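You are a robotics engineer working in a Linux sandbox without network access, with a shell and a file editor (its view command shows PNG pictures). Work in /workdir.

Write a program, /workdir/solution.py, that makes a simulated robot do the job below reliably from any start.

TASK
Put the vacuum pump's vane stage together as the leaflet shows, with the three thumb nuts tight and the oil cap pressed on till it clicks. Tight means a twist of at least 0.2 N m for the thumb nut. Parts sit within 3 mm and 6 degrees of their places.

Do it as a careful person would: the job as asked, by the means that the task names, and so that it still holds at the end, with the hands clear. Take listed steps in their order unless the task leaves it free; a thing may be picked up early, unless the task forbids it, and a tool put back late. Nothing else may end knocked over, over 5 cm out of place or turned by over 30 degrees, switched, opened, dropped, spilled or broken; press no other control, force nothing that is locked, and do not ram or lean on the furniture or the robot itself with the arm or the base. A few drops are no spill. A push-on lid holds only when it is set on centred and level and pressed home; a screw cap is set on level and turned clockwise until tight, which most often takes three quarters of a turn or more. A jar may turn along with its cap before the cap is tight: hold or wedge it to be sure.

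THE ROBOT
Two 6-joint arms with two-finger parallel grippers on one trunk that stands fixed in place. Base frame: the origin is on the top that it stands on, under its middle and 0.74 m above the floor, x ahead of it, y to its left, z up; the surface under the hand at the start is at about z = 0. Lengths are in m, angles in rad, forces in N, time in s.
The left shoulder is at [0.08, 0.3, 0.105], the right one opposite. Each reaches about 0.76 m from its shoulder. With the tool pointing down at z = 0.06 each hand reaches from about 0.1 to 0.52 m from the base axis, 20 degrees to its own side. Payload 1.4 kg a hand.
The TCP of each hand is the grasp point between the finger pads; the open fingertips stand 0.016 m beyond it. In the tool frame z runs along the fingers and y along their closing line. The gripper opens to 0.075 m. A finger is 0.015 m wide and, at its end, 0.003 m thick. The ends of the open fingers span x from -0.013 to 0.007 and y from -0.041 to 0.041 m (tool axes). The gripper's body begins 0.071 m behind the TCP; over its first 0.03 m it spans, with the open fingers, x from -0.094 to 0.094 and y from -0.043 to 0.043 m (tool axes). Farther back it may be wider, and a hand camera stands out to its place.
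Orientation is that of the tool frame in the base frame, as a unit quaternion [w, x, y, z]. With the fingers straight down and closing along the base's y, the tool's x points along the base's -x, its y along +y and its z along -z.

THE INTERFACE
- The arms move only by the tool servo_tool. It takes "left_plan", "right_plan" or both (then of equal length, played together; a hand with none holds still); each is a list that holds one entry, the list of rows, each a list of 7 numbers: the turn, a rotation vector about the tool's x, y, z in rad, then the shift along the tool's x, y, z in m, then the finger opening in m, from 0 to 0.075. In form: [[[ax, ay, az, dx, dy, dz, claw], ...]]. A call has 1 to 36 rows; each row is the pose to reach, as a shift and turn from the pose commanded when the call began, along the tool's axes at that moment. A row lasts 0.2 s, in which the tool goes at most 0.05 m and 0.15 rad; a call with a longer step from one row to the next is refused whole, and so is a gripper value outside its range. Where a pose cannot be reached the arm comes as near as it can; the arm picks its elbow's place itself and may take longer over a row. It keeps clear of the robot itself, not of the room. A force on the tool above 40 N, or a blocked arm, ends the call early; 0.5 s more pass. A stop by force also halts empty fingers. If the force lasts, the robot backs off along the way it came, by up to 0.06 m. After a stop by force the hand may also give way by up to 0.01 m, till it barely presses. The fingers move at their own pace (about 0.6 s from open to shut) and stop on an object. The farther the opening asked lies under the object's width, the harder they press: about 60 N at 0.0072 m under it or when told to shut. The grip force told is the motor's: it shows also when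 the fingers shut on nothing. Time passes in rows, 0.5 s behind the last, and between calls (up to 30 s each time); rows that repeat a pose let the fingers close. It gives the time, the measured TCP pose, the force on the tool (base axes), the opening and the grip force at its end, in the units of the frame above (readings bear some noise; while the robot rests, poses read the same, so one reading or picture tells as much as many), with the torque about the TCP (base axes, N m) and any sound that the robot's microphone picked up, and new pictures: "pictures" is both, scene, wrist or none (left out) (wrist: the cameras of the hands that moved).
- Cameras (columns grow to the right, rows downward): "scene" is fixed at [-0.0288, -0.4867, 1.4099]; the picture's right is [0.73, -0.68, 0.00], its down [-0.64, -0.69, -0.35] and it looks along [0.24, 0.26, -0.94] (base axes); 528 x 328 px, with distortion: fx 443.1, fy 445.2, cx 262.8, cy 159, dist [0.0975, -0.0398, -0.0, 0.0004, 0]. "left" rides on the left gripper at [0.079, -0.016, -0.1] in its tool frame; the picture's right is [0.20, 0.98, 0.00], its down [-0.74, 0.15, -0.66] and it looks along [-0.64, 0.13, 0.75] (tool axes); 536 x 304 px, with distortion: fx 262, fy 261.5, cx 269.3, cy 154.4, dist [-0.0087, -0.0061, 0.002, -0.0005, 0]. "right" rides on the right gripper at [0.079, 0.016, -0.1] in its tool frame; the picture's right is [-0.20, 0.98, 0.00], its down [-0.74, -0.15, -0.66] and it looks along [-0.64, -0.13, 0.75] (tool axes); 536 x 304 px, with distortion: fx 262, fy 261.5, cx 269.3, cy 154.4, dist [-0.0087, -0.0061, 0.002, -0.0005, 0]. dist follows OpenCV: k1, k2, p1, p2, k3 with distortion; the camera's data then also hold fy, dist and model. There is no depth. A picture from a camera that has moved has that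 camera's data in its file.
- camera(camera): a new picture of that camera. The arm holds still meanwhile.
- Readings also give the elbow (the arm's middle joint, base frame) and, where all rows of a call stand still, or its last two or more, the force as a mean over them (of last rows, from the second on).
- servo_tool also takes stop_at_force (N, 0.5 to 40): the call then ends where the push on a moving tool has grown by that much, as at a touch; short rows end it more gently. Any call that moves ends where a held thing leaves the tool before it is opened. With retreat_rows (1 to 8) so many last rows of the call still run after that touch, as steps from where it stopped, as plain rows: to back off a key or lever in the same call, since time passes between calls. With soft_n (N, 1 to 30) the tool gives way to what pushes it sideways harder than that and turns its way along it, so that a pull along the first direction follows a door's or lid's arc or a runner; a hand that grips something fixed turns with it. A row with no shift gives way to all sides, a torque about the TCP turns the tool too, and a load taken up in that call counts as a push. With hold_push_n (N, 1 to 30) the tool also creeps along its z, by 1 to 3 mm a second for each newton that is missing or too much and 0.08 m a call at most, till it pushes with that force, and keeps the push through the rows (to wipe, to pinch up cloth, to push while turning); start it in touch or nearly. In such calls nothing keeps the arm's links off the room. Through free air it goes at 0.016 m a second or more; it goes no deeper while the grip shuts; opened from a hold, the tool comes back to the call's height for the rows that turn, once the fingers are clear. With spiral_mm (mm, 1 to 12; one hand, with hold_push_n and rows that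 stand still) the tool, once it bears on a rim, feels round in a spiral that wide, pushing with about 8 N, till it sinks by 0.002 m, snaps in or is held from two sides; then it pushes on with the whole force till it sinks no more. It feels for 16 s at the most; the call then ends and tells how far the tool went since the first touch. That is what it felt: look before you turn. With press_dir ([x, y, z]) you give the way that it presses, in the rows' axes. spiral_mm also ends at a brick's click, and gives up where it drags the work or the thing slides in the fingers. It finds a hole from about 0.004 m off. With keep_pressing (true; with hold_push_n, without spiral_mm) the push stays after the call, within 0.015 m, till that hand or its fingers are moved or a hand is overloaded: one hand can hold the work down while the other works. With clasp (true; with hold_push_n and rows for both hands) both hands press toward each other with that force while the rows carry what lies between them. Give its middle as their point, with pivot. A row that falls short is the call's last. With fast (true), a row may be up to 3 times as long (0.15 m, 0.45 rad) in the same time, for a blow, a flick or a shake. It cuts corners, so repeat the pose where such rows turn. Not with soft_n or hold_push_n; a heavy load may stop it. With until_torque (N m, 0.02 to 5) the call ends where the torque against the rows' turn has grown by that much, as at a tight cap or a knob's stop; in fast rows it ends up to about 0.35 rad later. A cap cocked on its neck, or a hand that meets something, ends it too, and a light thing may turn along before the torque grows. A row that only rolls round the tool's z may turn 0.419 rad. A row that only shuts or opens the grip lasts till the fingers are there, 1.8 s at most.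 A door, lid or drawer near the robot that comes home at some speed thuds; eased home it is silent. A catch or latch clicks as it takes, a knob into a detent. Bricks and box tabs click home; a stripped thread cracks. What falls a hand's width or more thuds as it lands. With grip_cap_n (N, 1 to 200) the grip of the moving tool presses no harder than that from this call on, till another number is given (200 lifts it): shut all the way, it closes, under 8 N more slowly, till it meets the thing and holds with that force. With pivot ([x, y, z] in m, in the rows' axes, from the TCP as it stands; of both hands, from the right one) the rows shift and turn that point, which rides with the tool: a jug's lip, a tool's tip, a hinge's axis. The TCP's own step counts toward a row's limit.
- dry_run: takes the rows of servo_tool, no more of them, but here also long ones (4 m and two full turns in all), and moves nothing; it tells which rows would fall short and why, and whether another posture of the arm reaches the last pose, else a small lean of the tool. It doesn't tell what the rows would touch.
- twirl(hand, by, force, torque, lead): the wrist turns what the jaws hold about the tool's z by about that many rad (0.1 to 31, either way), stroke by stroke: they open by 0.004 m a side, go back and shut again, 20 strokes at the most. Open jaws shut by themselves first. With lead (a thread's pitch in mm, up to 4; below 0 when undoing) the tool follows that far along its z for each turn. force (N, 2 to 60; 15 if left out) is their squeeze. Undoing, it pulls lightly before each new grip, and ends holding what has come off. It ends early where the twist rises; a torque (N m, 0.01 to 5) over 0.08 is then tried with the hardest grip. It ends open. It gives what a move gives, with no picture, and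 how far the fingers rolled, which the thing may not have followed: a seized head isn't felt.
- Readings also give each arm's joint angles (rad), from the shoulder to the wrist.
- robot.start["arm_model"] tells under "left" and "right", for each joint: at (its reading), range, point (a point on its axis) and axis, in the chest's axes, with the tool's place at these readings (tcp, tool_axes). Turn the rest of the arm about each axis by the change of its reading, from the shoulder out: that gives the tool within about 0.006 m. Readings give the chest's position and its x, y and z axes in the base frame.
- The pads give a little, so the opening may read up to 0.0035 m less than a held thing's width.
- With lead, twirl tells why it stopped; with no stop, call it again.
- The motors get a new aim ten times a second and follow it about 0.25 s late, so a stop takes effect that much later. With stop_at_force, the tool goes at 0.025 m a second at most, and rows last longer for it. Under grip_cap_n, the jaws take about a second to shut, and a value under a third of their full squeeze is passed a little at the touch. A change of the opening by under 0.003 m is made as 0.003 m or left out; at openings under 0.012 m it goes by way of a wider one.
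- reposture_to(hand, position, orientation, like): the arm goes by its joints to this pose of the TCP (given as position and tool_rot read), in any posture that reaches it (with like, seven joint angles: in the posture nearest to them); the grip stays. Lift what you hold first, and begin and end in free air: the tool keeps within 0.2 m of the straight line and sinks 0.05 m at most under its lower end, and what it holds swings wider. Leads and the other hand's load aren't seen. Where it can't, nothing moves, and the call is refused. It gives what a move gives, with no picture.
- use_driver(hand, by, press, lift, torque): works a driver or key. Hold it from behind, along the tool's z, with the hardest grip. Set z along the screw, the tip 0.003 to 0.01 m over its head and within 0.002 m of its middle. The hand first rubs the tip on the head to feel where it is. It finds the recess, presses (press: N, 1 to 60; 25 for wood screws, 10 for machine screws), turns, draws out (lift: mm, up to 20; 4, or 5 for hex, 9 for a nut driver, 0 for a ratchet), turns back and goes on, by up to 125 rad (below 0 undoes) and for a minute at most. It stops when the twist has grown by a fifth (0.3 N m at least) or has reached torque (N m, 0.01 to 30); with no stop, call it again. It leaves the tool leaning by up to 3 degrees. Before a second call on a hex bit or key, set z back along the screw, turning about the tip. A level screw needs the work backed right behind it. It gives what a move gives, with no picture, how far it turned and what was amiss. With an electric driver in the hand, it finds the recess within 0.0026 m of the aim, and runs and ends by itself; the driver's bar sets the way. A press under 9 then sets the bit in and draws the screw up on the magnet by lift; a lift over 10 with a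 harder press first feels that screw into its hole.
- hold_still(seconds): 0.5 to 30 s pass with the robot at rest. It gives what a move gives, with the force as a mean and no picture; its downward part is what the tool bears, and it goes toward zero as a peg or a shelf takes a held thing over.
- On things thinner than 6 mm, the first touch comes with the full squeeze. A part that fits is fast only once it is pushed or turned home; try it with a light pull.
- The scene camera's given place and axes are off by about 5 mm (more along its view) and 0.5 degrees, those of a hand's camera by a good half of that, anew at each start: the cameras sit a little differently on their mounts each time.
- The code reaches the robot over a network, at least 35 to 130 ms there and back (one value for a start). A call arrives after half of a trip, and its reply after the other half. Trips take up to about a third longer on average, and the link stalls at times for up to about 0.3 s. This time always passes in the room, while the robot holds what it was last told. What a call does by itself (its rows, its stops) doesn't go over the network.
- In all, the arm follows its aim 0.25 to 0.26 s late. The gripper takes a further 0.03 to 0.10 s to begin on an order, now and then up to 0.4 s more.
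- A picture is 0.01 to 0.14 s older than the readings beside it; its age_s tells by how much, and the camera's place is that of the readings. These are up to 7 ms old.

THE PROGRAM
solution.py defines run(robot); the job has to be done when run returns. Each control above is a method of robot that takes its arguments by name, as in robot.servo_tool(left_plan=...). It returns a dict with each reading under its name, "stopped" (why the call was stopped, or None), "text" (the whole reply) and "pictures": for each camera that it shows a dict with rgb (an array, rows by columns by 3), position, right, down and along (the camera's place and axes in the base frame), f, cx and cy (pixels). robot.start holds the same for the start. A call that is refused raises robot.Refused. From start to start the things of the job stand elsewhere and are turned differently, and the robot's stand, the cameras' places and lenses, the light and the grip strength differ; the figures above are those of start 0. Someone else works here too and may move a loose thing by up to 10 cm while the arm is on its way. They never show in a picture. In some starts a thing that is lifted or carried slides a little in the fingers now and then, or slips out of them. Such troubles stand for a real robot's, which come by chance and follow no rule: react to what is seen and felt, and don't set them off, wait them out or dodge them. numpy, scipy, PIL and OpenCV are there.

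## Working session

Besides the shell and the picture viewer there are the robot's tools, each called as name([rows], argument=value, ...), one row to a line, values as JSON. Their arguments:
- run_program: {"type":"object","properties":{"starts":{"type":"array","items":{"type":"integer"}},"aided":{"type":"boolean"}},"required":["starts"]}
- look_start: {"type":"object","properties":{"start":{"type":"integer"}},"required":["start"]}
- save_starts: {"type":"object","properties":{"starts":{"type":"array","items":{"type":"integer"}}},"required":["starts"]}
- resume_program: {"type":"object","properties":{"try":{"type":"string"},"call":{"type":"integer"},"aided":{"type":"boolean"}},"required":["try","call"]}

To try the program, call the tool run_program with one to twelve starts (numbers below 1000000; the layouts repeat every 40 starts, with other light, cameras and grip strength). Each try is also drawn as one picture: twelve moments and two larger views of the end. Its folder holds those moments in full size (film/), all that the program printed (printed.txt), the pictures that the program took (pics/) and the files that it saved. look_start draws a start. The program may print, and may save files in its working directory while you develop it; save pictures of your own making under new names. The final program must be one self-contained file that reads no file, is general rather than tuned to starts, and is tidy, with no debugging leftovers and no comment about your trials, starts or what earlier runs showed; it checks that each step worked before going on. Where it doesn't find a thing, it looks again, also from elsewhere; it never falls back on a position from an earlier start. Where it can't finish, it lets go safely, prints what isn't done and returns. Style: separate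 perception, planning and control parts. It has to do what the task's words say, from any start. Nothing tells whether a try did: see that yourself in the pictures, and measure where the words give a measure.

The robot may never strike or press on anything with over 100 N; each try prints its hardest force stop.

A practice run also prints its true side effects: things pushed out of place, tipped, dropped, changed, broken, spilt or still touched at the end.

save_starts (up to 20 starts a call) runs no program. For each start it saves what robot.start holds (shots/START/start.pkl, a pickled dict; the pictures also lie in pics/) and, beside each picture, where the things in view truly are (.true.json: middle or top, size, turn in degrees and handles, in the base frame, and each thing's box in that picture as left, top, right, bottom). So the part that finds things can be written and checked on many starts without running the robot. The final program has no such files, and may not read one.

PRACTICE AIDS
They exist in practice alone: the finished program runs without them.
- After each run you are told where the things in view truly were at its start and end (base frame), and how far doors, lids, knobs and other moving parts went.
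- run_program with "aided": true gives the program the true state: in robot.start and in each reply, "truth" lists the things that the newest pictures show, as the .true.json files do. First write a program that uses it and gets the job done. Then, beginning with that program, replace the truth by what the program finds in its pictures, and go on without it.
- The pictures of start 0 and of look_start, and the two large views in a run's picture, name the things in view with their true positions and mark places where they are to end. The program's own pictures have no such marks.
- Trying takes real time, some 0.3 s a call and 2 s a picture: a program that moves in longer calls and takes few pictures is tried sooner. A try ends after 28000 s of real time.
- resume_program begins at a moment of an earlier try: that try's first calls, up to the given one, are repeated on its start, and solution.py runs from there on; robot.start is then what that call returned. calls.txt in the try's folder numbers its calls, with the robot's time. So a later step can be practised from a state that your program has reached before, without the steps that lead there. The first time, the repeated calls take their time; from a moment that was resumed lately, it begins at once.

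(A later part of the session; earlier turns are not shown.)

```bash
cd /workdir && cat src/00_head.py src/01_trace.py src/10_geometry.py src/20_shapes.py src/25_kinds.py
```

```text
"""Assembles the vane stage of a vacuum pump with two soft arms and their hand cameras.

The file has six parts: geometry and kinematics, the shapes of the things, perception,
planning, control, and the job itself. Lengths are in m unless a name says mm.
"""
import itertools

import cv2
import numpy as np
from scipy.spatial import ConvexHull
from scipy.spatial.transform import Rotation

MM = 1e-3
DEG = np.pi / 180
X, Y, Z = np.eye(3)


class Trouble(Exception):
    """A step did not work out."""
def trace(*args):
    pass
# ======================================================================================
# Geometry and kinematics
# ======================================================================================

def norm(v):
    return np.linalg.norm(v, axis=-1)


def unit(v):
    return v / np.maximum(norm(v), 1e-12)[..., None]


def skew(v):
    return np.array([[0, -v[2], v[1]], [v[2], 0, -v[0]], [-v[1], v[0], 0]])


def pose(rotation=np.eye(3), position=(0, 0, 0)):
    T = np.eye(4)
    T[:3, :3], T[:3, 3] = rotation, position
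    return T


def shift(*position):
    return pose(position=np.ravel(position))


def spin(axis, angles):
    """The turn (or turns) about an axis through the origin, as 4 x 4 matrices."""
    K = np.zeros((4, 4))
    K[:3, :3] = skew(axis)
    a = np.asarray(angles, float)[..., None, None]
    return np.eye(4) + np.sin(a) * K + (1 - np.cos(a)) * (K @ K)


def twist(d):
    """The pose made of a rotation vector d[:3] and a shift d[3:]."""
    return pose(cv2.Rodrigues(np.array(d[:3], float))[0], d[3:])


def untwist(T):
    return np.r_[Rotation.from_matrix(T[:3, :3]).as_rotvec(), T[:3, 3]]


def inverse(T):
    return pose(T[:3, :3].T, -T[:3, :3].T @ T[:3, 3])


def apply(T, points):
    return points @ np.swapaxes(T[..., :3, :3], -1, -2) + T[..., None, :3, 3]


def adjoint(T):
    """Carries a small twist from the frame T to the frame that T is given in."""
    A = np.zeros((6, 6))
    A[:3, :3] = A[3:, 3:] = T[:3, :3]
    A[3:, :3] = skew(T[:3, 3]) @ T[:3, :3]
    return A


def angle_between(a, b):
    return np.arccos(np.clip(np.sum(unit(a) * unit(b), axis=-1), -1, 1))


def yaw_of(T):
    return np.arctan2(T[1, 0] - T[0, 1], T[0, 0] + T[1, 1])


DOWN = pose(np.diag([-1.0, 1, -1]))
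JOINT_LOW = np.array([-2.583, -1.536, 0.035, -1.536, 0.035, -2.059])
JOINT_HIGH = np.array([3.019, 2.059, 3.054, 1.536, 3.107, 2.059])


class Chain:
    """The nominal kinematics of one arm. Joint vectors and poses may come in stacks."""

    def __init__(self, side):
        self.side = side
        self.base = np.array([0.06, 0.3 * side, 0.105])
        self.points = self.base + np.array([[0, 0, 0], [0.02, 0, 0], [0.02, 0, 0.264], [-0.04, 0, 0.509],
                                            [-0.04, 0, 0.583], [-0.04, 0, 0.583]])
        self.axes = np.array([-side * Z, Y, Y, Y, -side * X, Y])
        self.rest = pose(np.c_[X, side * Z, -side * Y], self.points[5] + [0.044, -0.1663 * side, 0])

    def links(self, q):
        """The tool's pose, and a point on each joint's axis with its direction."""
        T, points, axes = np.broadcast_to(np.eye(4), q.shape[:-1] + (4, 4)), [], []
        for j, (point, axis) in enumerate(zip(self.points, self.axes)):
            points.append(T[..., :3, :3] @ point + T[..., :3, 3])
            axes.append(T[..., :3, :3] @ axis)
            step = spin(axis, q[..., j])
            step[..., :3, 3] = point - step[..., :3, :3] @ point
            T = T @ step
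        return T @ self.rest, np.stack(points, -2), np.stack(axes, -2)

    def tool(self, q):
        return self.links(q)[0]

    def jacobian(self, q, point):
        """Rows: the turn of the tool and the shift of a point that rides with it."""
        _, points, axes = self.links(q)
        return np.r_[axes.T, np.cross(axes, point - points).T]

    def levers(self, q):
        """The levers that the weights of the gripper and of a held thing have on each joint."""
        T, points, axes = self.links(q)
        return [(np.cross(apply(T, np.array([mass])) - points, -Z) * axes).sum(-1)
                for mass in ((-0.035, 0, -0.1), (0, 0, 0))]

    def joints(self, T):
        """The joint angles for a tool pose; NaN where the arm is too short."""
        x, z = T[..., :3, 0], T[..., :3, 2]
        wrist = T[..., :3, 3] - 0.1663 * z - 0.044 * x - self.base
        azimuth = np.arctan2(wrist[..., 1], wrist[..., 0])
        out = np.stack([np.cos(azimuth), np.sin(azimuth), 0 * azimuth], -1)
        lean = np.arctan2((z * out).sum(-1), z[..., 2]) % (2 * np.pi)
        swing = np.arccos(np.clip(-self.side * (z * np.cross(Z, out)).sum(-1), -1, 1))
        a = (wrist * out).sum(-1) - 0.02 - 0.074 * np.sin(lean)
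        b = wrist[..., 2] - 0.074 * np.cos(lean)
        upper, lower = 0.264, np.hypot(0.06, 0.245)
        cosine = (a * a + b * b - upper ** 2 - lower ** 2) / (2 * upper * lower)
        bend = np.arccos(np.where(abs(cosine) < 1, cosine, np.nan))
        shoulder = np.arctan2(a, b) - np.arctan2(lower * np.sin(bend), upper + lower * np.cos(bend))
        elbow = bend + np.arctan2(0.06, 0.245)
        unrolled = np.cos(lean)[..., None] * out - np.sin(lean)[..., None] * Z
        roll = np.arctan2((x * np.cross(z, unrolled)).sum(-1), (x * unrolled).sum(-1))
        return np.stack([-self.side * azimuth, shoulder, elbow, lean - shoulder - elbow, swing,
                         -self.side * roll], -1)


def joint_margin(q):
    """How far the joints are from the ends of their ranges; -1 for no solution."""
    return np.nan_to_num(np.minimum(q - JOINT_LOW, JOINT_HIGH - q).min(-1), nan=-1.0)
# ======================================================================================
# Shapes: the solids and the visible edges of the things (given in mm, kept in m)
# ======================================================================================

class Hull:
    """A convex solid."""

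    def __init__(self, corners):
        self.corners = np.array(corners, float)
        planes = np.unique(ConvexHull(self.corners).equations.round(7), axis=0)
        self.normals, self.offsets = planes[:, :3], planes[:, 3]

    def distance(self, points):
        return (points @ self.normals.T + self.offsets).max(-1)

    def hides(self, points, eye, grow):
        height = points @ self.normals.T + self.offsets - grow
        rate = (eye - points) @ self.normals.T
        crossing = -height / np.where(abs(rate) < 1e-12, 1e-12, rate)
        entry = np.where(rate <= -1e-12, crossing, 0).max(1)
        leave = np.where(rate > -1e-12, crossing, 1).min(1)
        return np.maximum(entry, 0) < np.minimum(leave, 1)


class Tube:
    """An upright cylinder, hollow if it has a bore."""

    def __init__(self, x, y, radius, bore, low, high):
        self.centre, self.radius, self.bore, self.low, self.high = np.array([x, y]), radius, bore, low, high
        self.corners = np.array([[x + radius * np.cos(a), y + radius * np.sin(a), z]
                                 for a in np.arange(8) * np.pi / 4 for z in (low, high)])

    def distance(self, points):
        r = norm(points[..., :2] - self.centre)
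        across = np.maximum(r - self.radius, self.bore - r) if self.bore else r - self.radius
        along = np.maximum(self.low - points[..., 2], points[..., 2] - self.high)
        return np.hypot(np.maximum(across, 0), np.maximum(along, 0)) + np.minimum(np.maximum(across, along), 0)

    def hides(self, points, eye, grow):
        ray = eye - points
        rise = np.where(abs(ray[:, 2]) < 1e-12, 1e-12, ray[:, 2])
        a, b = (self.low - grow - points[:, 2]) / rise, (self.high + grow - points[:, 2]) / rise
        entry, leave = np.maximum(np.minimum(a, b), 0), np.minimum(np.maximum(a, b), 1)
        start, way = points[:, :2] - self.centre, ray[:, :2]
        nearest = np.clip(-(start * way).sum(1) / np.maximum((way * way).sum(1), 1e-12), entry, leave)
        r_near, r_in, r_out = (norm(start + t[:, None] * way) for t in (nearest, entry, leave))
        in_wall = np.maximum(r_in, r_out) > self.bore - grow if self.bore else True
        return (entry < leave) & (r_near < self.radius + grow) & in_wall


class Shape:
    """Solids, sharp edges (as points 1 mm apart) and the sides of upright cylinders."""

    def __init__(self):
        self.solids, self.sides = [], []
        self.points, self.tangents = np.zeros((0, 3)), np.zeros((0, 3))

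    def add_edge(self, points, tangents):
        self.points = np.r_[self.points, points * MM]
        self.tangents = np.r_[self.tangents, tangents]

    def line(self, *corners):
        for a, b in zip(np.array(corners[:-1], float), np.array(corners[1:], float)):
            t = np.arange(0.75, norm(b - a) - 0.5, 1.0)[:, None]
            self.add_edge(a + t * unit(b - a), np.tile(unit(b - a), (len(t), 1)))

    def rectangle(self, x0, x1, y0, y1, z):
        self.line((x0, y0, z), (x1, y0, z), (x1, y1, z), (x0, y1, z), (x0, y0, z))

    def circle(self, x, y, z, radius, outside=()):
        """A level circle, less its arcs that lie inside the discs (x, y, radius)."""
        a = np.linspace(0, 2 * np.pi, int(2 * np.pi * radius), endpoint=False)
        points = np.c_[x + radius * np.cos(a), y + radius * np.sin(a), z + 0 * a]
        keep = np.ones(len(a), bool)
        for disc in outside:
            keep &= norm(points[:, :2] - disc[:2]) > disc[2] - 0.01
        self.add_edge(points[keep], np.c_[-np.sin(a), np.cos(a), 0 * a][keep])

    def block(self, x0, x1, y0, y1, z0, z1, top=True, uprights=True, foot=False):
        self.solids.append(Hull(np.array(list(itertools.product((x0, x1), (y0, y1), (z0, z1)))) * MM))
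        for z in [z1] * top + [z0] * foot:
            self.rectangle(x0, x1, y0, y1, z)
        for x, y in itertools.product((x0, x1), (y0, y1)) if uprights else ():
            self.line((x, y, z0), (x, y, z1))

    def cylinder(self, x, y, radius, z0, z1, bore=0.0, top=True, foot=False, sides=True, outside=()):
        self.solids.append(Tube(*np.array([x, y, radius, bore, z0, z1]) * MM))
        for z in [z1] * top + [z0] * foot:
            self.circle(x, y, z, radius, outside)
        if sides:
            self.sides.append(self.solids[-1])

    def finish(self):
        self.corners = np.concatenate([solid.corners for solid in self.solids])
        self.middle = (self.corners.min(0) + self.corners.max(0)) / 2
        self.radius = norm(self.corners - self.middle).max()
        return self

    def edges(self, eye):
        """Edge points and their directions as seen from eye, whether hidden or not."""
        points, tangents = [self.points], [self.tangents]
        for tube in self.sides:
            away = eye[:2] - tube.centre
            spread = np.arccos(min(1.0, tube.radius / max(norm(away), 1e-9)))
            z = np.arange(tube.low + 0.75 * MM, tube.high - 0.5 * MM, MM)
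            for a in np.arctan2(away[1], away[0]) + np.array([-spread, spread]):
                rim = tube.centre + tube.radius * np.array([np.cos(a), np.sin(a)])
                points.append(np.c_[np.tile(rim, (len(z), 1)), z])
                tangents.append(np.tile(Z, (len(z), 1)))
        return np.concatenate(points), np.concatenate(tangents)

    def hides(self, points, eye, grow):
        hidden = np.zeros(len(points), bool)
        for solid in self.solids:
            hidden |= solid.hides(points, eye, grow)
        return hidden

    def distance(self, points):
        return np.min([solid.distance(points) for solid in self.solids], axis=0)


def on_bolt_circle(*degrees):
    return [(47.0 * np.cos(a * DEG), 47.0 * np.sin(a * DEG)) for a in degrees]


STUDS = on_bolt_circle(0, 120, 240)
DOWELS = on_bolt_circle(60, 300)
SHAFT = (-3.0, 0.0)
PLATE_MM, STUD_MM, STAGE_MM, COVER_MM = 52.0, 51.0, 28.0, 8.5
PIN_PLACES = [(0, -22, 4), (0, 22, 4)]
VANE_PLACES = [(0, y, 4) for y in (-57, -19, 19, 57)]


def pump_shape():
    """The origin is the middle of the bolt circle, on top of the plate."""
    s = Shape()
    s.block(-61, 61, -62, 62, -15.3, 0, foot=True)
    s.block(-59.5, 59.5, -60.7, 60.7, -44.3, -15.3, top=False)
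    s.block(-65, 65, -88, 88, -PLATE_MM, -44.3, uprights=False)
    s.block(SHAFT[0] - 4.6, SHAFT[0] + 4.6, -4.6, 4.6, 0, 24.5)
    for x, y in STUDS:
        s.cylinder(x, y, 3.9, 0, STUD_MM)
    for x, y in DOWELS:
        s.circle(x, y, 0, 4.77)
    return s.finish()


def lugged_disc(s, radius, bore, height, lugs, lug_radius, hole_radius):
    discs = [(0, 0, radius)] + [(x, y, lug_radius) for x, y in lugs]
    s.cylinder(0, 0, radius, 0, height, bore=bore, foot=True, outside=discs)
    for x, y in lugs:
        s.cylinder(x, y, lug_radius, 0, height, foot=True, outside=discs)
        s.circle(x, y, height, hole_radius)


def ring_shape():
    s = Shape()
    lugged_disc(s, 38.1, 30.3, STAGE_MM, STUDS + DOWELS, 10.15, 4.9)
    s.circle(0, 0, STAGE_MM, 30.3)
    s.circle(0, 0, 0, 30.3)
    return s.finish()


def cover_shape():
    s = Shape()
    lugged_disc(s, 38.2, 0, COVER_MM, STUDS, 10.8, 4.5)
    s.cylinder(0, 0, 13, COVER_MM, 23.2, foot=True)
    s.cylinder(0, 0, 5.9, 23.2, 31, foot=True)
    return s.finish()


def rotor_shape():
    s = Shape()
    s.cylinder(0, 0, 26, 0, STAGE_MM, foot=True)
    s.rectangle(-5.23, 5.23, -5.23, 5.23, STAGE_MM)
    slot = np.array([[25.8, -3.29, STAGE_MM], [9.7, -3.29, STAGE_MM], [9.7, 3.29, STAGE_MM], [25.8, 3.29, STAGE_MM]])
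    for quarter in spin(Z, np.arange(4) * np.pi / 2):
        s.line(*apply(quarter, slot))
    return s.finish()


def pin_shape():
    s = Shape()
    s.cylinder(0, 0, 3.92, 0.8, 33, top=False, foot=True)
    s.circle(0, 0, 34, 3.1)
    return s.finish()


def vane_shape():
    s = Shape()
    s.block(-7.7, 7.7, -2.8, 2.8, 0, 27, foot=True)
    return s.finish()


def nut_shape():
    s = Shape()
    s.cylinder(0, 0, 8.5, 0, 11.3, top=False, foot=True)
    s.cylinder(0, 0, 13, 11.3, 22, top=False, foot=True)
    s.circle(0, 0, 22, 12.4)
    s.circle(0, 0, 22, 4.35)
    return s.finish()


def cap_shape():
    s = Shape()
    s.cylinder(0, 0, 11, 0, 16, foot=True)
    return s.finish()


def rack_shape(width, length, height, foot_length):
    s = Shape()
    s.block(-width, width, -length, length, 4, height)
    s.block(-12, 12, -foot_length, foot_length, 0, 4, uprights=False)
    return s.finish()


def leaflet_shape():
    """A board that leans back on a prop."""
    s = Shape()
    s.solids.append(Hull(np.array([(x, y, z) for y in (-210, 210) for x, z in ((-96, 0), (96, 0), (96, 265))]) * MM))
    s.line((-96, -210, 1), (96, -210, 265), (96, 210, 265), (-96, 210, 1), (-96, -210, 1))
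    return s.finish()


# Levels of a finger from its tip backward: z, the x of its back edge, its thickness.
FINGER = np.array([[15, -6.7, 2.8], [-12.2, -29.8, 7.5], [-48.7, -65, 22.5], [-70, -93, 24.5]])
FINGER_FRONT = 5.7


def finger_shape(gap, camera_y):
    """Both fingers in the tool frame, with the edges that the hand's camera sees well."""
    s = Shape()
    for side in (-1, 1):
        def corner(x, y, z):
            return x, side * (gap / MM / 2 + y), z
        levels = [[corner(x, y, z) for x in (FINGER_FRONT, back) for y in (0, thick)] for z, back, thick in FINGER]
        s.solids += [Hull(np.array(a + b) * MM) for a, b in zip(levels, levels[1:])]
        tip = corner(5.52, 0, 14.96)
        s.line(tip, corner(5.52, 2.8, 14.96), corner(5.75, 7.52, -12.23), corner(5.94, 22.53, -48.66))
        if gap > 12 * MM and gap / 2 - side * camera_y > 4 * MM:
            s.line(tip, corner(-6.73, 0, 14.75), corner(-29.76, 0.78, -12), corner(-55.27, 2.67, -40))
    return s.finish()


def hand_spheres(gap):
    """Spheres (x, y, z, radius) in the tool frame that fill the fingers, the gripper and its camera."""
    spheres = []
    for z in (13.5, 10, 6, 1, -5, -12, -20, -30, -42, -56):
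        back, thick = (np.interp(-z, -FINGER[:, 0], FINGER[:, k]) for k in (1, 2))
        r = thick / 2
        for x in np.linspace(FINGER_FRONT - r, back + r, int((FINGER_FRONT - back) / max(1.6 * r, 5)) + 1):
            spheres += [(x, side * (gap / MM / 2 + r), z, r) for side in (-1, 1)]
    spheres += [(x, y, -86, 18) for x in (-78, -44, -10) for y in (-48, -16, 16, 48)]
    spheres += [(x, y, -98, 27) for x in (30, 70) for y in (-18, 18)]
    spheres += [(-44, 0, z, 40) for z in (-125, -166)]
    return np.array(spheres) * MM
ALL_ROUND = np.arange(0, 360, 15)
PITCHES = (-20, -10, 0, 10, 20, 30, 40, 50)


def pinches(yaws, width, floor, top, at=(0, 0), cost=0.0, pitches=PITCHES):
    """Ways to pinch a thing from above between two heights: (tool pose in the thing, width, cost).
    The fingers close level, across the yaw, and may lean about their closing line."""
    found = []
    for yaw, pitch in itertools.product(np.asarray(yaws) * DEG, np.asarray(pitches) * DEG):
        beyond = ((top - floor) / 2 - FINGER_FRONT * abs(np.sin(pitch))) / np.cos(pitch)
        tool = (shift(np.array([*at, (top + floor) / 2]) * MM) @ spin(Z, yaw) @ spin(Y, -pitch) @ DOWN
                @ shift(0, 0, (beyond - FINGER[0, 0]) * MM))
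        found.append((tool, width * MM, cost + 2 * (pitch - 10 * DEG) ** 2))
    return found


def any_colour(r, g, b):
    return r >= 0


def brass(r, g, b):
    return (g > 1.12 * b) & (r > g) & (g > 0.7 * r)


def red(r, g, b):
    return r > 1.3 * g


def brown(r, g, b):
    return r > 1.13 * g


def grey(r, g, b):
    return r < 1.1 * g


class Kind:
    """A kind of thing: its shape, the turns about its axis that change nothing, its grips, its
    weight in kg, and what a find must show: a share of its outline, and a colour at some spots."""

    def __init__(self, name, shape, turns=(0,), grips=(), weight=0.0, proof=0.7, colour=any_colour, spots=None):
        self.name, self.shape, self.weight, self.proof, self.colour = name, shape, weight, proof, colour
        self.spots = shape.middle[None] if spots is None else np.array(spots) * MM
        self.turns = spin(Z, np.asarray(turns) * DEG)
        self.round = len(turns) > 4
        self.height = shape.corners[:, 2].max()
        self.standing = shift(0, 0, max(0.0, -shape.corners[:, 2].min()))
        self.grips, self.widths, self.costs = (np.array([grip[k] for grip in grips]) for k in range(3))


LEAFLET = Kind("leaflet", leaflet_shape(), proof=0.92)
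PUMP = Kind("pump base", pump_shape(), proof=0.75)
PIN_RACK = Kind("pin rack", rack_shape(15, 38, 14.8, 60), (0, 180), proof=0.82, colour=grey,
                spots=[(0, y, 20) for y in range(-30, 31, 10)])
VANE_RACK = Kind("vane rack", rack_shape(16, 74, 12.5, 94), (0, 180), proof=0.74, colour=brown,
                 spots=np.add(VANE_PLACES, (0, 0, 20)))
PIN = Kind("dowel pin", pin_shape(), ALL_ROUND, pinches(ALL_ROUND, 8, 19, 34))
ROTOR = Kind("rotor", rotor_shape(), (0, 90, 180, 270),
             pinches([a for a in ALL_ROUND if 20 < a % 90 < 70], 52, 10, 28), 0.25)
RING = Kind("stator ring", ring_shape(), grips=[
    grip for a in (30, 90, 150, 165, 180, 195, 210, 270, 330)
    for grip in pinches((a - 90, a + 90), 7.8, 15, 28, (34.2 * np.cos(a * DEG), 34.2 * np.sin(a * DEG)))], weight=0.3)
VANE = Kind("vane", vane_shape(), (0, 180), pinches((0, 180), 5.6, 17, 27) + pinches((90, 270), 15.4, 17, 27, cost=1.5))
COVER = Kind("end cover", cover_shape(), (0, 120, 240), pinches(ALL_ROUND, 26, 11, 23), 0.2)
NUT = Kind("thumb nut", nut_shape(), ALL_ROUND, pinches(ALL_ROUND, 26, 9, 22), colour=brass)
CAP = Kind("oil cap", cap_shape(), ALL_ROUND, pinches(ALL_ROUND, 22, 4, 16), colour=red)
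CONTENTS = {PIN_RACK: (PIN, PIN_PLACES), VANE_RACK: (VANE, VANE_PLACES)}
```

```bash
cd /workdir && cat src/30_perception.py src/35_world.py
```

```text
# ======================================================================================
# Perception: one Kalman filter holds the errors of both arms and the poses of all things.
# It is fed by fitting the edges of the shapes to the pictures.
# ======================================================================================

def spread(tilt, yaw, across, height):
    """Standard deviations of a pose, from degrees and mm."""
    return np.array([tilt * DEG, tilt * DEG, yaw * DEG, across * MM, across * MM, height * MM])


def seen_from(T, sigma):
    """Standard deviations along the base's axes, told along the axes of the pose T."""
    return np.sqrt(np.square(sigma).reshape(2, 3) @ T[:3, :3] ** 2).ravel()


class Belief:
    """The joint covariance of all estimates. Each estimate keeps its own mean."""

    def __init__(self):
        self.cov, self.members = np.zeros((0, 0)), []

    def add(self, member, size):
        self.cov = np.pad(self.cov, (0, size))
        self.members.append(member)
        return np.arange(len(self.cov) - size, len(self.cov))

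    def loosen(self, slot, sigma, keep=1.0):
        self.cov[slot] *= np.reshape(keep, (-1, 1))
        self.cov[:, slot] *= keep
        self.cov[slot, slot] += np.square(sigma)

    def relation(self, a, b):
        """The pose of frame b in frame a, and how it depends on the estimates."""
        Tb = b.pose()
        return inverse(a.pose()) @ Tb, adjoint(inverse(Tb)) @ (b.jacobian() - a.jacobian())

    def update(self, a, b, measured, information, pull=np.zeros(6)):
        """Takes in a measurement of the pose of b in a."""
        total = np.zeros(len(self.cov))
        for _ in range(3):
            T, J = self.relation(a, b)
            gain = self.cov @ J.T @ np.linalg.inv(np.eye(6) + information @ J @ self.cov @ J.T)
            step = gain @ (pull + information @ (untwist(inverse(T) @ measured) + J @ total)) - total
            for member in self.members:
                member.correct(step[member.slot])
            total += step
            if abs(step).max() < 2e-3:
                break
        self.cov -= gain @ information @ J @ self.cov
        self.cov = (self.cov + self.cov.T) / 2


class Frame:
    """An estimated pose, relative to a parent frame or to the base frame."""

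    def __init__(self, belief, parent=None, local=np.eye(4), sigma=np.zeros(6)):
        self.belief, self.slot = belief, belief.add(self, 6)
        self.put(parent, local, sigma)

    def put(self, parent, local, sigma):
        self.parent, self.local = parent, local
        self.belief.loosen(self.slot, sigma, keep=0.0)

    def correct(self, step):
        self.local = self.local @ twist(step)

    def pose(self):
        return self.local if self.parent is None else self.parent.pose() @ self.local

    def jacobian(self):
        J = np.zeros((6, len(self.belief.cov))) if self.parent is None else self.parent.jacobian()
        J[:, self.slot] += adjoint(self.pose())
        return J


class Hand:
    """Where the tool truly is: each joint differs from its reading by an offset, by sag under
    weight and by some slack that changes as the arm moves."""

    SLACK = np.full(6, 2.5e-3)

    def __init__(self, belief, name):
        side = 1 if name == "left" else -1
        self.belief, self.name, self.chain = belief, name, Chain(side)
        self.slot, self.errors = belief.add(self, 18), np.zeros((3, 6))
        belief.loosen(self.slot, np.r_[np.full(6, 0.04), np.full(6, 0.04), self.SLACK])
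        self.q, self.gap, self.load, self.finger_looks = None, 0.075, 0.0, 0
        axes = Rotation.from_matrix(np.array([[0.203 * side, 0.9792, 0], [-0.7385, 0.1531 * side, -0.6567],
                                              [-0.643, 0.1333 * side, 0.7542]]).T).as_matrix()
        self.camera = Frame(belief, self, pose(axes, [0.0787, -0.0164 * side, -0.1002]), spread(0.25, 0.25, 2.5, 3))

    def correct(self, step):
        self.errors += step.reshape(3, 6)

    def moved_to(self, q):
        if self.q is not None:
            keep = np.exp(-(abs(q - self.q) + 0.02 * np.tanh(norm(q - self.q) / 0.01)) / 0.25)
            self.errors[2] *= keep
            self.belief.loosen(self.slot[12:], self.SLACK * np.sqrt(1 - keep ** 2), keep)
        self.q = q

    def strain(self, q):
        own, held = self.chain.levers(q)
        return own + held * self.load / 0.7

    def error(self, q):
        return self.errors[0] + self.errors[1] * self.strain(q) + self.errors[2]

    def pose_at(self, q):
        return self.chain.tool(q + self.error(q))

    def pose(self):
        return self.pose_at(self.q)

    def joints_for(self, T):
        """The joint readings at which the tool truly has the pose (or poses) T."""
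        true = self.chain.joints(T)
        return true - self.error(true - self.error(true))

    def jacobian(self, q=None):
        q = self.q if q is None else q
        J = np.zeros((6, len(self.belief.cov)))
        by_joint = self.chain.jacobian(q + self.error(q), np.zeros(3))
        J[:, self.slot] = np.c_[by_joint, by_joint * self.strain(q), by_joint]
        return J

    def doubt(self, q, frame):
        """The standard deviation of the TCP's place against a frame, with the joints at q."""
        J = (adjoint(inverse(self.pose_at(q))) @ (frame.jacobian() - self.jacobian(q)))[3:]
        return np.sqrt(np.trace(J @ self.belief.cov @ J.T))

    def fingers(self):
        return finger_shape(self.gap, self.camera.local[1, 3])


class Picture:
    """A picture with its lens, prepared for finding edges."""

    def __init__(self, data, covered_rows=0):
        self.rgb = data["rgb"].astype(np.float32)
        self.focal = np.float32([data["f"], data.get("fy", data["f"])])
        self.centre = np.float32([data["cx"], data["cy"]])
        self.dist = np.float32(data.get("dist", np.zeros(5)))
        self.size = np.array([self.rgb.shape[1], self.rgb.shape[0] - covered_rows])
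        r, g, b = np.moveaxis(self.rgb, 2, 0)
        self.channels = np.dstack([cv2.GaussianBlur((r + g + b) / 3, (0, 0), 0.6),
                                   cv2.GaussianBlur(1.3 * (r - g), (0, 0), 0.9),
                                   cv2.GaussianBlur(0.4 * (r + g) - 0.8 * b, (0, 0), 0.9)])
        self.slopes = [cv2.Sobel(self.channels, -1, *d) / 8 for d in ((1, 0), (0, 1))]
        self.grain = max(0.6, float(np.median(norm(self.slopes[0]))))
        self.maps = {}

    def project(self, points):
        p = points[..., :2] / np.maximum(points[..., 2:], 1e-3)
        x, y = p[..., 0], p[..., 1]
        k1, k2, p1, p2, _ = self.dist
        r2 = np.minimum(x * x + y * y, 2.0)
        k = 1 + k1 * r2 + k2 * r2 * r2
        bent = np.stack([x * k + 2 * p1 * x * y + p2 * (r2 + 2 * x * x), y * k + p1 * (r2 + 2 * y * y) + 2 * p2 * x * y], -1)
        return bent * self.focal + self.centre

    def shows(self, uv, border=2):
        return ((uv > border) & (uv < self.size - 1 - border)).all(-1)

    def sample(self, image, uv, interpolation=cv2.INTER_LINEAR):
        return cv2.remap(image, uv.astype(np.float32), None, interpolation, borderMode=cv2.BORDER_REPLICATE)

    def colours(self, points):
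        """Red, green and blue around each of some points that are given in the camera's frame."""
        u, v = np.clip(self.project(points) + 0.5, 0, self.size - 1).astype(int).T
        return cv2.GaussianBlur(self.rgb, (0, 0), 2.5)[v, u].T

    def nearest_edges(self, uv, normals, reach):
        """The offset of the best edge along each normal, and its weight from 0 (none) to 1."""
        offsets = np.arange(-reach - 1, reach + 1.01, 0.5)
        beside = np.c_[-normals[:, 1], normals[:, 0]]
        line = uv[:, None] + offsets[:, None] * normals[:, None]
        profile = sum(self.sample(self.channels, line + k * beside[:, None], cv2.INTER_CUBIC) for k in (-1, 0, 1)) / 3
        slope = norm(profile[:, 2:] - profile[:, :-2])
        before, peak, after, offsets = slope[:, :-2], slope[:, 1:-1], slope[:, 2:], offsets[2:-2]
        is_edge = (peak >= before) & (peak > after) & (peak > 2 * self.grain)
        merit = is_edge * np.sqrt(peak) * np.exp(-0.5 * (offsets / (0.7 * reach)) ** 2)
        best = np.arange(len(uv)), merit.argmax(1)
        a, b, c = before[best], peak[best], after[best]
        return (offsets[best[1]] + 0.25 * (a - c) / np.minimum(a - 2 * b + c, -1e-6),
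                is_edge[best] * b / (b + 4 * self.grain))

    def edge_maps(self, blur):
        """For eight directions of the normal: how much each pixel looks like such an edge."""
        if None not in self.maps:
            across = [norm(self.slopes[0] * np.cos(a) + self.slopes[1] * np.sin(a)) for a in np.arange(8) * np.pi / 8]
            strength = [np.maximum(across[k] - across[k - 4], 0).astype(np.float32) for k in range(8)]
            self.maps[None] = [s / (s + 4 * self.grain) for s in strength]
        if blur not in self.maps:
            box = np.ones((2 * int(blur / 1.5) + 1,) * 2)
            maps = np.array([cv2.GaussianBlur(cv2.dilate(m, box), (0, 0), 0.7 * blur) for m in self.maps[None]])
            maps[:, [0, self.size[1] - 1]] = maps[:, :, [0, -1]] = 0.15
            self.maps[blur] = maps
        return self.maps[blur]

    def edge_score(self, uv, normals, blur):
        """The mean of the edge maps over the last axis of the points."""
        direction = np.round(np.arctan2(normals[..., 1], normals[..., 0]) * 8 / np.pi).astype(int) % 8
        u, v = (np.clip(uv[..., k] + 0.5, 0, self.size[k] - 1).astype(int) for k in (0, 1))
        return self.edge_maps(blur)[direction, v, u].mean(-1)


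class Outline:
    """The edges of a shape that a picture should show when the shape has the pose T in the camera.
    Blockers are other shapes with their poses in the camera."""

    def __init__(self, picture, shape, T, blockers=(), most=700):
        self.picture = picture
        eye = inverse(T)[:3, 3]
        points, tangents = shape.edges(eye)
        seen = apply(T, points)
        uv = picture.project(seen)
        length = norm(picture.project(seen + MM * tangents @ T[:3, :3].T) - uv) * (seen[:, 2] > 0.03) * picture.shows(uv)
        self.spacing = max(2.0, length.sum() / most)
        chosen = np.flatnonzero(np.diff(np.floor(np.cumsum(length) / self.spacing), prepend=0))
        chosen = chosen[~shape.hides(points[chosen], eye, -0.2 * MM)]
        for other, pose_of_other in blockers:
            into = inverse(pose_of_other)
            chosen = chosen[~other.hides(apply(into, seen[chosen]), into[:3, 3], 0.7 * MM)]
        self.points, self.tangents = points[chosen], tangents[chosen]
        self.length = len(chosen) * self.spacing

    def at(self, T):
        """Pixels, unit normals, and how the pixels move with a small twist of the shape."""
        seen = apply(T, self.points)
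        depth = np.maximum(seen[:, 2], 0.02)
        lens = np.zeros((len(seen), 2, 3))
        lens[:, 0, 0] = lens[:, 1, 1] = 1
        lens[:, :, 2] = -seen[:, :2] / depth[:, None]
        by_shift = (lens * self.picture.focal[:, None] / depth[:, None, None]) @ T[:3, :3]
        along = unit(np.einsum("nij,nj->ni", by_shift, self.tangents))
        by_turn = np.cross(self.points[:, None], by_shift)
        return self.picture.project(seen), np.c_[along[:, 1], -along[:, 0]], np.concatenate([by_turn, by_shift], 2)

    def search(self, T, cov, count=3):
        """The few poses, within the spread cov about T, that lay the outline best on edges."""
        uv, normals, J = (a[::max(1, len(self.points) // 160)] for a in self.at(T))
        root = np.linalg.cholesky(cov + 1e-12 * np.eye(6))
        _, pixels, ways = np.linalg.svd(np.einsum("ni,nij->nj", normals, J @ root) / np.sqrt(len(uv)), full_matrices=False)
        step = 1.5
        while np.prod(2 * np.floor(3.2 * pixels / step) + 1) > 60000:
            step *= 1.1
        axes = [np.arange(-n, n + 1) * step / max(p, 1e-9) for p, n in zip(pixels, np.floor(3.2 * pixels / step))]
        grid = np.stack(np.meshgrid(*axes), -1).reshape(-1, len(axes))
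        grid = grid[norm(grid) < 3.5]
        twists = grid @ ways @ root.T
        moved = uv.astype(np.float32) + np.tensordot(twists.astype(np.float32), J.astype(np.float32), (1, 2))
        score = self.picture.edge_score(moved, normals, round(step / 1.5)) * (1 - 0.012 * norm(grid) ** 2)
        found, least = [], 0.85 * score.max()
        while len(found) < count and score.max() >= least:
            best = score.argmax()
            found.append(T @ twist(twists[best]))
            score[norm((grid - grid[best]) * pixels) < 1.6 * step] = -1
        return found

    def refine(self, T, prior, cov, reaches):
        """Pulls the outline onto the edges nearby; the prior pose holds it with the spread cov."""
        stiffness = np.linalg.inv(cov + 1e-12 * np.eye(6))
        for reach in reaches:
            uv, normals, J = self.at(T)
            offsets, weights = self.picture.nearest_edges(uv, normals, reach)
            J = np.einsum("ni,nij->nj", normals, J)
            step = np.zeros(6)
            for _ in range(2):
                robust = weights / (1 + ((offsets - J @ step) / (0.3 * reach)) ** 2)
                information = J.T @ (J * robust[:, None]) * self.spacing
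                pull = J.T @ (robust * offsets) * self.spacing
                step = np.linalg.solve(information + stiffness, pull + stiffness @ untwist(inverse(T) @ prior))
            T = T @ twist(step)
        support = np.mean(np.minimum(1.5 * weights, 1) * np.exp(-0.5 * ((offsets - J @ step) / 0.6) ** 2))
        return Sighting(T, information, pull - information @ step, support, self.length)


class Sighting:
    """A pose fitted to a picture: how well it is pinned down, and what share of the outline agrees."""

    def __init__(self, T, information, pull, support, length):
        soften = np.linalg.inv(np.eye(6) + information * spread(0.06, 0.06, 0.08, 0.08) ** 2)
        self.T, self.information, self.pull = T, soften @ information, soften @ pull
        self.support, self.length = support, length

    def surprise(self, prior, cov):
        """How badly this disagrees with a prior pose of the spread cov (a chi-square)."""
        miss = untwist(inverse(prior) @ self.T)
        return miss @ np.linalg.solve(np.eye(6) + self.information @ cov, self.information @ miss)


def fit_shape(picture, shape, prior, cov, blockers=()):
    """Fits a shape to a picture near its expected pose in the camera; None if it is out of sight."""
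    outline = Outline(picture, shape, prior, blockers)
    if outline.length < 24:
        return None
    tries = [outline.refine(T, prior, cov, (3, 2)) for T in outline.search(prior, cov)]
    best = max(tries, key=lambda t: t.support)
    outline = Outline(picture, shape, best.T, blockers)
    return outline.refine(best.T, prior, cov, (2, 1.5, 1.5)) if outline.length >= 24 else None


def room_in_view(points):
    """How far points (in the frame of a hand's camera) lie inside the part of its view that the
    shut fingers leave free."""
    x, y, z = np.moveaxis(points, -1, 0)
    past_fingers = np.maximum(0.85 * abs(x) - 0.53 * (y + 0.2 * z), -y - 0.2 * z)
    return np.minimum.reduce([z - abs(x), y + 0.58 * z, 0.4 * z - y, past_fingers])


def scan(picture, camera, shape, rest, places, yaws, count):
    """The few placements of a resting shape that lay its upper edges best on edges of the picture."""
    eye = apply(inverse(rest), 10 * Z[None])[0]
    points, tangents = shape.edges(eye)
    upper = np.flatnonzero(~shape.hides(points + 3 * MM * unit(eye), eye, 0.1 * MM))
    upper = upper[np.argsort(np.arange(len(upper)) * 0.618 % 1)]
    into, turns = inverse(camera), spin(Z, yaws) @ rest
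    offsets = (apply(turns, points[upper]) @ into[:3, :3].T).astype(np.float32)
    ways = (tangents[upper] @ np.swapaxes(into[:3, :3] @ turns[:, :3, :3], 1, 2)).astype(np.float32)
    origins = apply(into, places).astype(np.float32)
    place, yaw = np.divmod(np.arange(len(places) * len(yaws)), len(yaws))
    for used, kept in ((6, 60000), (20, 4000), (150, 1000)):
        seen, way = origins[place, None] + offsets[yaw, :used], ways[yaw, :used]
        along = way[..., :2] * seen[..., 2:] - seen[..., :2] * way[..., 2:]
        score = picture.edge_score(picture.project(seen), along[..., ::-1] * np.float32([1, -1]), 2)
        best = np.argsort(-score)[:kept]
        place, yaw = place[best], yaw[best]
    found = []
    while len(found) < count and len(place):
        found.append(shift(places[place[0]]) @ turns[yaw[0]])
        turned = abs((yaws[yaw] - yaws[yaw[0]] + np.pi) % (2 * np.pi) - np.pi)
        other = (norm(places[place] - places[place[0]]) > 0.008 + 0.1 * shape.radius) | (turned > 0.4)
        place, yaw = place[other], yaw[other]
    return found
class Thing(Frame):
    """A thing of the job. Its parent is the hand that holds it, the thing it sits in, or None."""

    def __init__(self, belief, kind, parent, local, sigma):
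        super().__init__(belief, parent, local, sigma)
        self.kind, self.shape, self.name = kind, kind.shape, kind.name
        self.seen = None  # in the newest picture: True, False (missing) or None (out of sight)
        self.fitted = False


class World:
    """Both hands and all things found so far."""

    def __init__(self):
        self.belief = Belief()
        self.hands = {name: Hand(self.belief, name) for name in ("left", "right")}
        self.things, self.picture = [], None

    def add(self, kind, local, sigma, parent=None):
        self.things.append(Thing(self.belief, kind, parent, local, sigma))
        return self.things[-1]

    def all(self, kind):
        return [thing for thing in self.things if thing.kind is kind]

    def held_by(self, hand):
        return next((thing for thing in self.things if thing.parent is hand), None)

    def blockers(self, hand, thing=None):
        """What may hide the thing from the hand's camera, with the poses in that camera."""
        into = inverse(hand.camera.pose())
        found = [(hand.fingers(), inverse(hand.camera.local))]
        for other in self.things:
            if other is not thing:
                if thing is not None:
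                    a, b = (apply(into @ t.pose(), t.shape.middle[None])[0] for t in (thing, other))
                    if angle_between(a, b) > 1.3 * (thing.shape.radius / norm(a) + other.shape.radius / norm(b)):
                        continue
                found.append((other.shape, into @ other.pose()))
        return found

    def look(self, hand, data):
        """Brings the estimates in line with a new picture from the hand's camera."""
        self.picture = Picture(data, covered_rows=48)
        if self.held_by(hand) is None and hand.gap > 0.014 and hand.finger_looks < 8:
            self.sight_fingers(hand)
        eye = hand.camera.pose()[:3, 3]
        for thing in sorted(self.things, key=lambda t: norm(t.pose()[:3, 3] - eye) / min(t.shape.radius, 0.1)):
            thing.seen = self.sight(hand, thing, overview=eye[2] > 0.33)

    def sight_fingers(self, hand):
        T, J = self.belief.relation(hand.camera, hand)
        fit = fit_shape(self.picture, hand.fingers(), T, 2 * J @ self.belief.cov @ J.T)
        if fit and fit.support > 0.6:
            self.belief.update(hand.camera, hand, fit.T, 0.3 * fit.information, 0.3 * fit.pull)
            hand.finger_looks += 1

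    def sight(self, hand, thing, overview):
        """Fits a known thing to the newest picture. Tells whether it is there; None if that doesn't show."""
        T, J = self.belief.relation(hand.camera, thing)
        cov = J @ self.belief.cov @ J.T
        doubt = np.sqrt(np.trace(cov[3:, 3:]))
        if overview:
            if thing.parent is not None or norm(T[:3, 3]) > 0.65 or doubt > 1.5 * thing.shape.radius:
                return None
        elif thing.kind is LEAFLET or norm(T[:3, 3]) > 0.22 + 3 * thing.shape.radius:
            return None
        if thing.parent is hand:
            jolt = spread(4, 3, 1.5, 1.5)
        elif thing.parent is None and len(thing.kind.grips):
            jolt = seen_from(thing.pose(), spread(0.1, 4, 2.5, 0.1))
        else:
            jolt = spread(0.5, 0.5, 0.8, 0.8)
        fit = fit_shape(self.picture, thing.shape, T, 2 * cov + np.diag(jolt ** 2), self.blockers(hand, thing))
        trace("sight", hand, thing, fit, T, cov)
        if fit is None or fit.length < 30 + min(1.2 * thing.shape.radius / MM, 150):
            return None
        if fit.support < (0.7 if doubt > 0.01 else 0.45):
            return False
        if fit.surprise(T, cov) > 25:
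            if len(thing.kind.grips):
                self.belief.loosen(thing.slot, jolt)
            else:
                self.belief.loosen(hand.slot[12:], 2 * hand.SLACK)
        trust = 0.2 if overview else 1.0
        self.belief.update(hand.camera, thing, fit.T, trust * fit.information, trust * fit.pull)
        return True

    def discover(self, hand, kind):
        """Adds a thing of the kind if the newest picture shows one on the table that isn't known yet."""
        camera, shape = hand.camera.pose(), kind.shape
        blockers, fits = self.blockers(hand), []
        for T in self.candidates(camera, kind):
            prior = inverse(camera) @ T
            ray = np.r_[0, 0, 0, unit(inverse(prior)[:3, 3])] * 0.012
            cov = np.diag(seen_from(T, spread(2.5, 3, 2 + 10 * shape.radius, 0.1)) ** 2) + np.outer(ray, ray)
            fit = fit_shape(self.picture, shape, prior, cov, blockers)
            fits += [(fit, T)] * (fit is not None)
        fits.sort(key=lambda f: -f[0].support)
        for k, (fit, T) in enumerate(fits):
            beaten = any(norm(better[:3, 3] - T[:3, 3]) < min(shape.radius, 0.04) for _, better in fits[:k])
            if not beaten and self.is_convincing(kind, fit) and not self.may_be_known(hand, kind, fit):
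                return self.admit(hand, kind, fit, T)
        return None

    def admit(self, hand, kind, fit, T):
        thing = self.add(kind, T, seen_from(T, spread(0.05, 0.1 if kind.round else 20, 50, 0.2)))
        self.belief.update(hand.camera, thing, fit.T, 0.2 * fit.information, 0.2 * fit.pull)
        thing.seen = True
        trace("found", kind.name, fit.support, fit.length, thing.pose()[:2, 3] / MM, yaw_of(thing.pose()) / DEG)
        if kind in CONTENTS:
            content, places = CONTENTS[kind]
            for place in places:
                self.add(content, shift(np.array(place) * MM), spread(0.7, 1, 0.4, 0.2), thing)
        return thing

    def candidates(self, camera, kind):
        """Rough poses on the table at which the newest picture may show a thing of the kind."""
        if kind is LEAFLET:
            places = np.mgrid[0.3:0.75:0.008, -0.7:0.7:0.008, 0:1].reshape(3, -1).T
            return scan(self.picture, camera, kind.shape, kind.standing, places, np.arange(-0.6, 0.6, 0.03), 8)
        places = np.mgrid[-0.05:0.72:0.004, -0.85:0.85:0.004, 0:1].reshape(3, -1).T
        middles = apply(inverse(camera), places + apply(kind.standing, kind.shape.middle[None]))
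        tinted = kind.colour(*self.picture.colours(middles)) if len(kind.spots) == 1 else True
        places = places[(room_in_view(middles) > 0.005) & (norm(middles) < 0.62) & tinted]
        for thing in self.things:
            places = places[thing.shape.distance(apply(inverse(thing.pose()), places + 3 * MM * Z)) > 4 * MM]
        yaws = np.zeros(1) if kind.round else np.arange(0, 2 * np.pi / len(kind.turns), 4.5 * MM / kind.shape.radius)
        return scan(self.picture, camera, kind.shape, kind.standing, places, yaws, 8) if len(places) else []

    def is_convincing(self, kind, fit):
        if fit.support < kind.proof or not kind.colour(*self.picture.colours(apply(fit.T, kind.spots))).all():
            return False
        if kind is LEAFLET:
            return fit.length > 200 and np.linalg.eigvalsh(fit.information[3:5, 3:5]).min() > (2 * MM) ** -2
        return (np.mean(room_in_view(apply(fit.T, kind.shape.corners)) > -0.008) > 0.85
                and fit.length > 0.8 * Outline(self.picture, kind.shape, fit.T).length)

    def may_be_known(self, hand, kind, fit):
        for thing in self.all(kind):
            T, J = self.belief.relation(hand.camera, thing)
            if not thing.fitted and fit.surprise(T, J @ self.belief.cov @ J.T + np.diag(spread(5, 5, 4, 4) ** 2)) < 16:
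                return True
        return False
```

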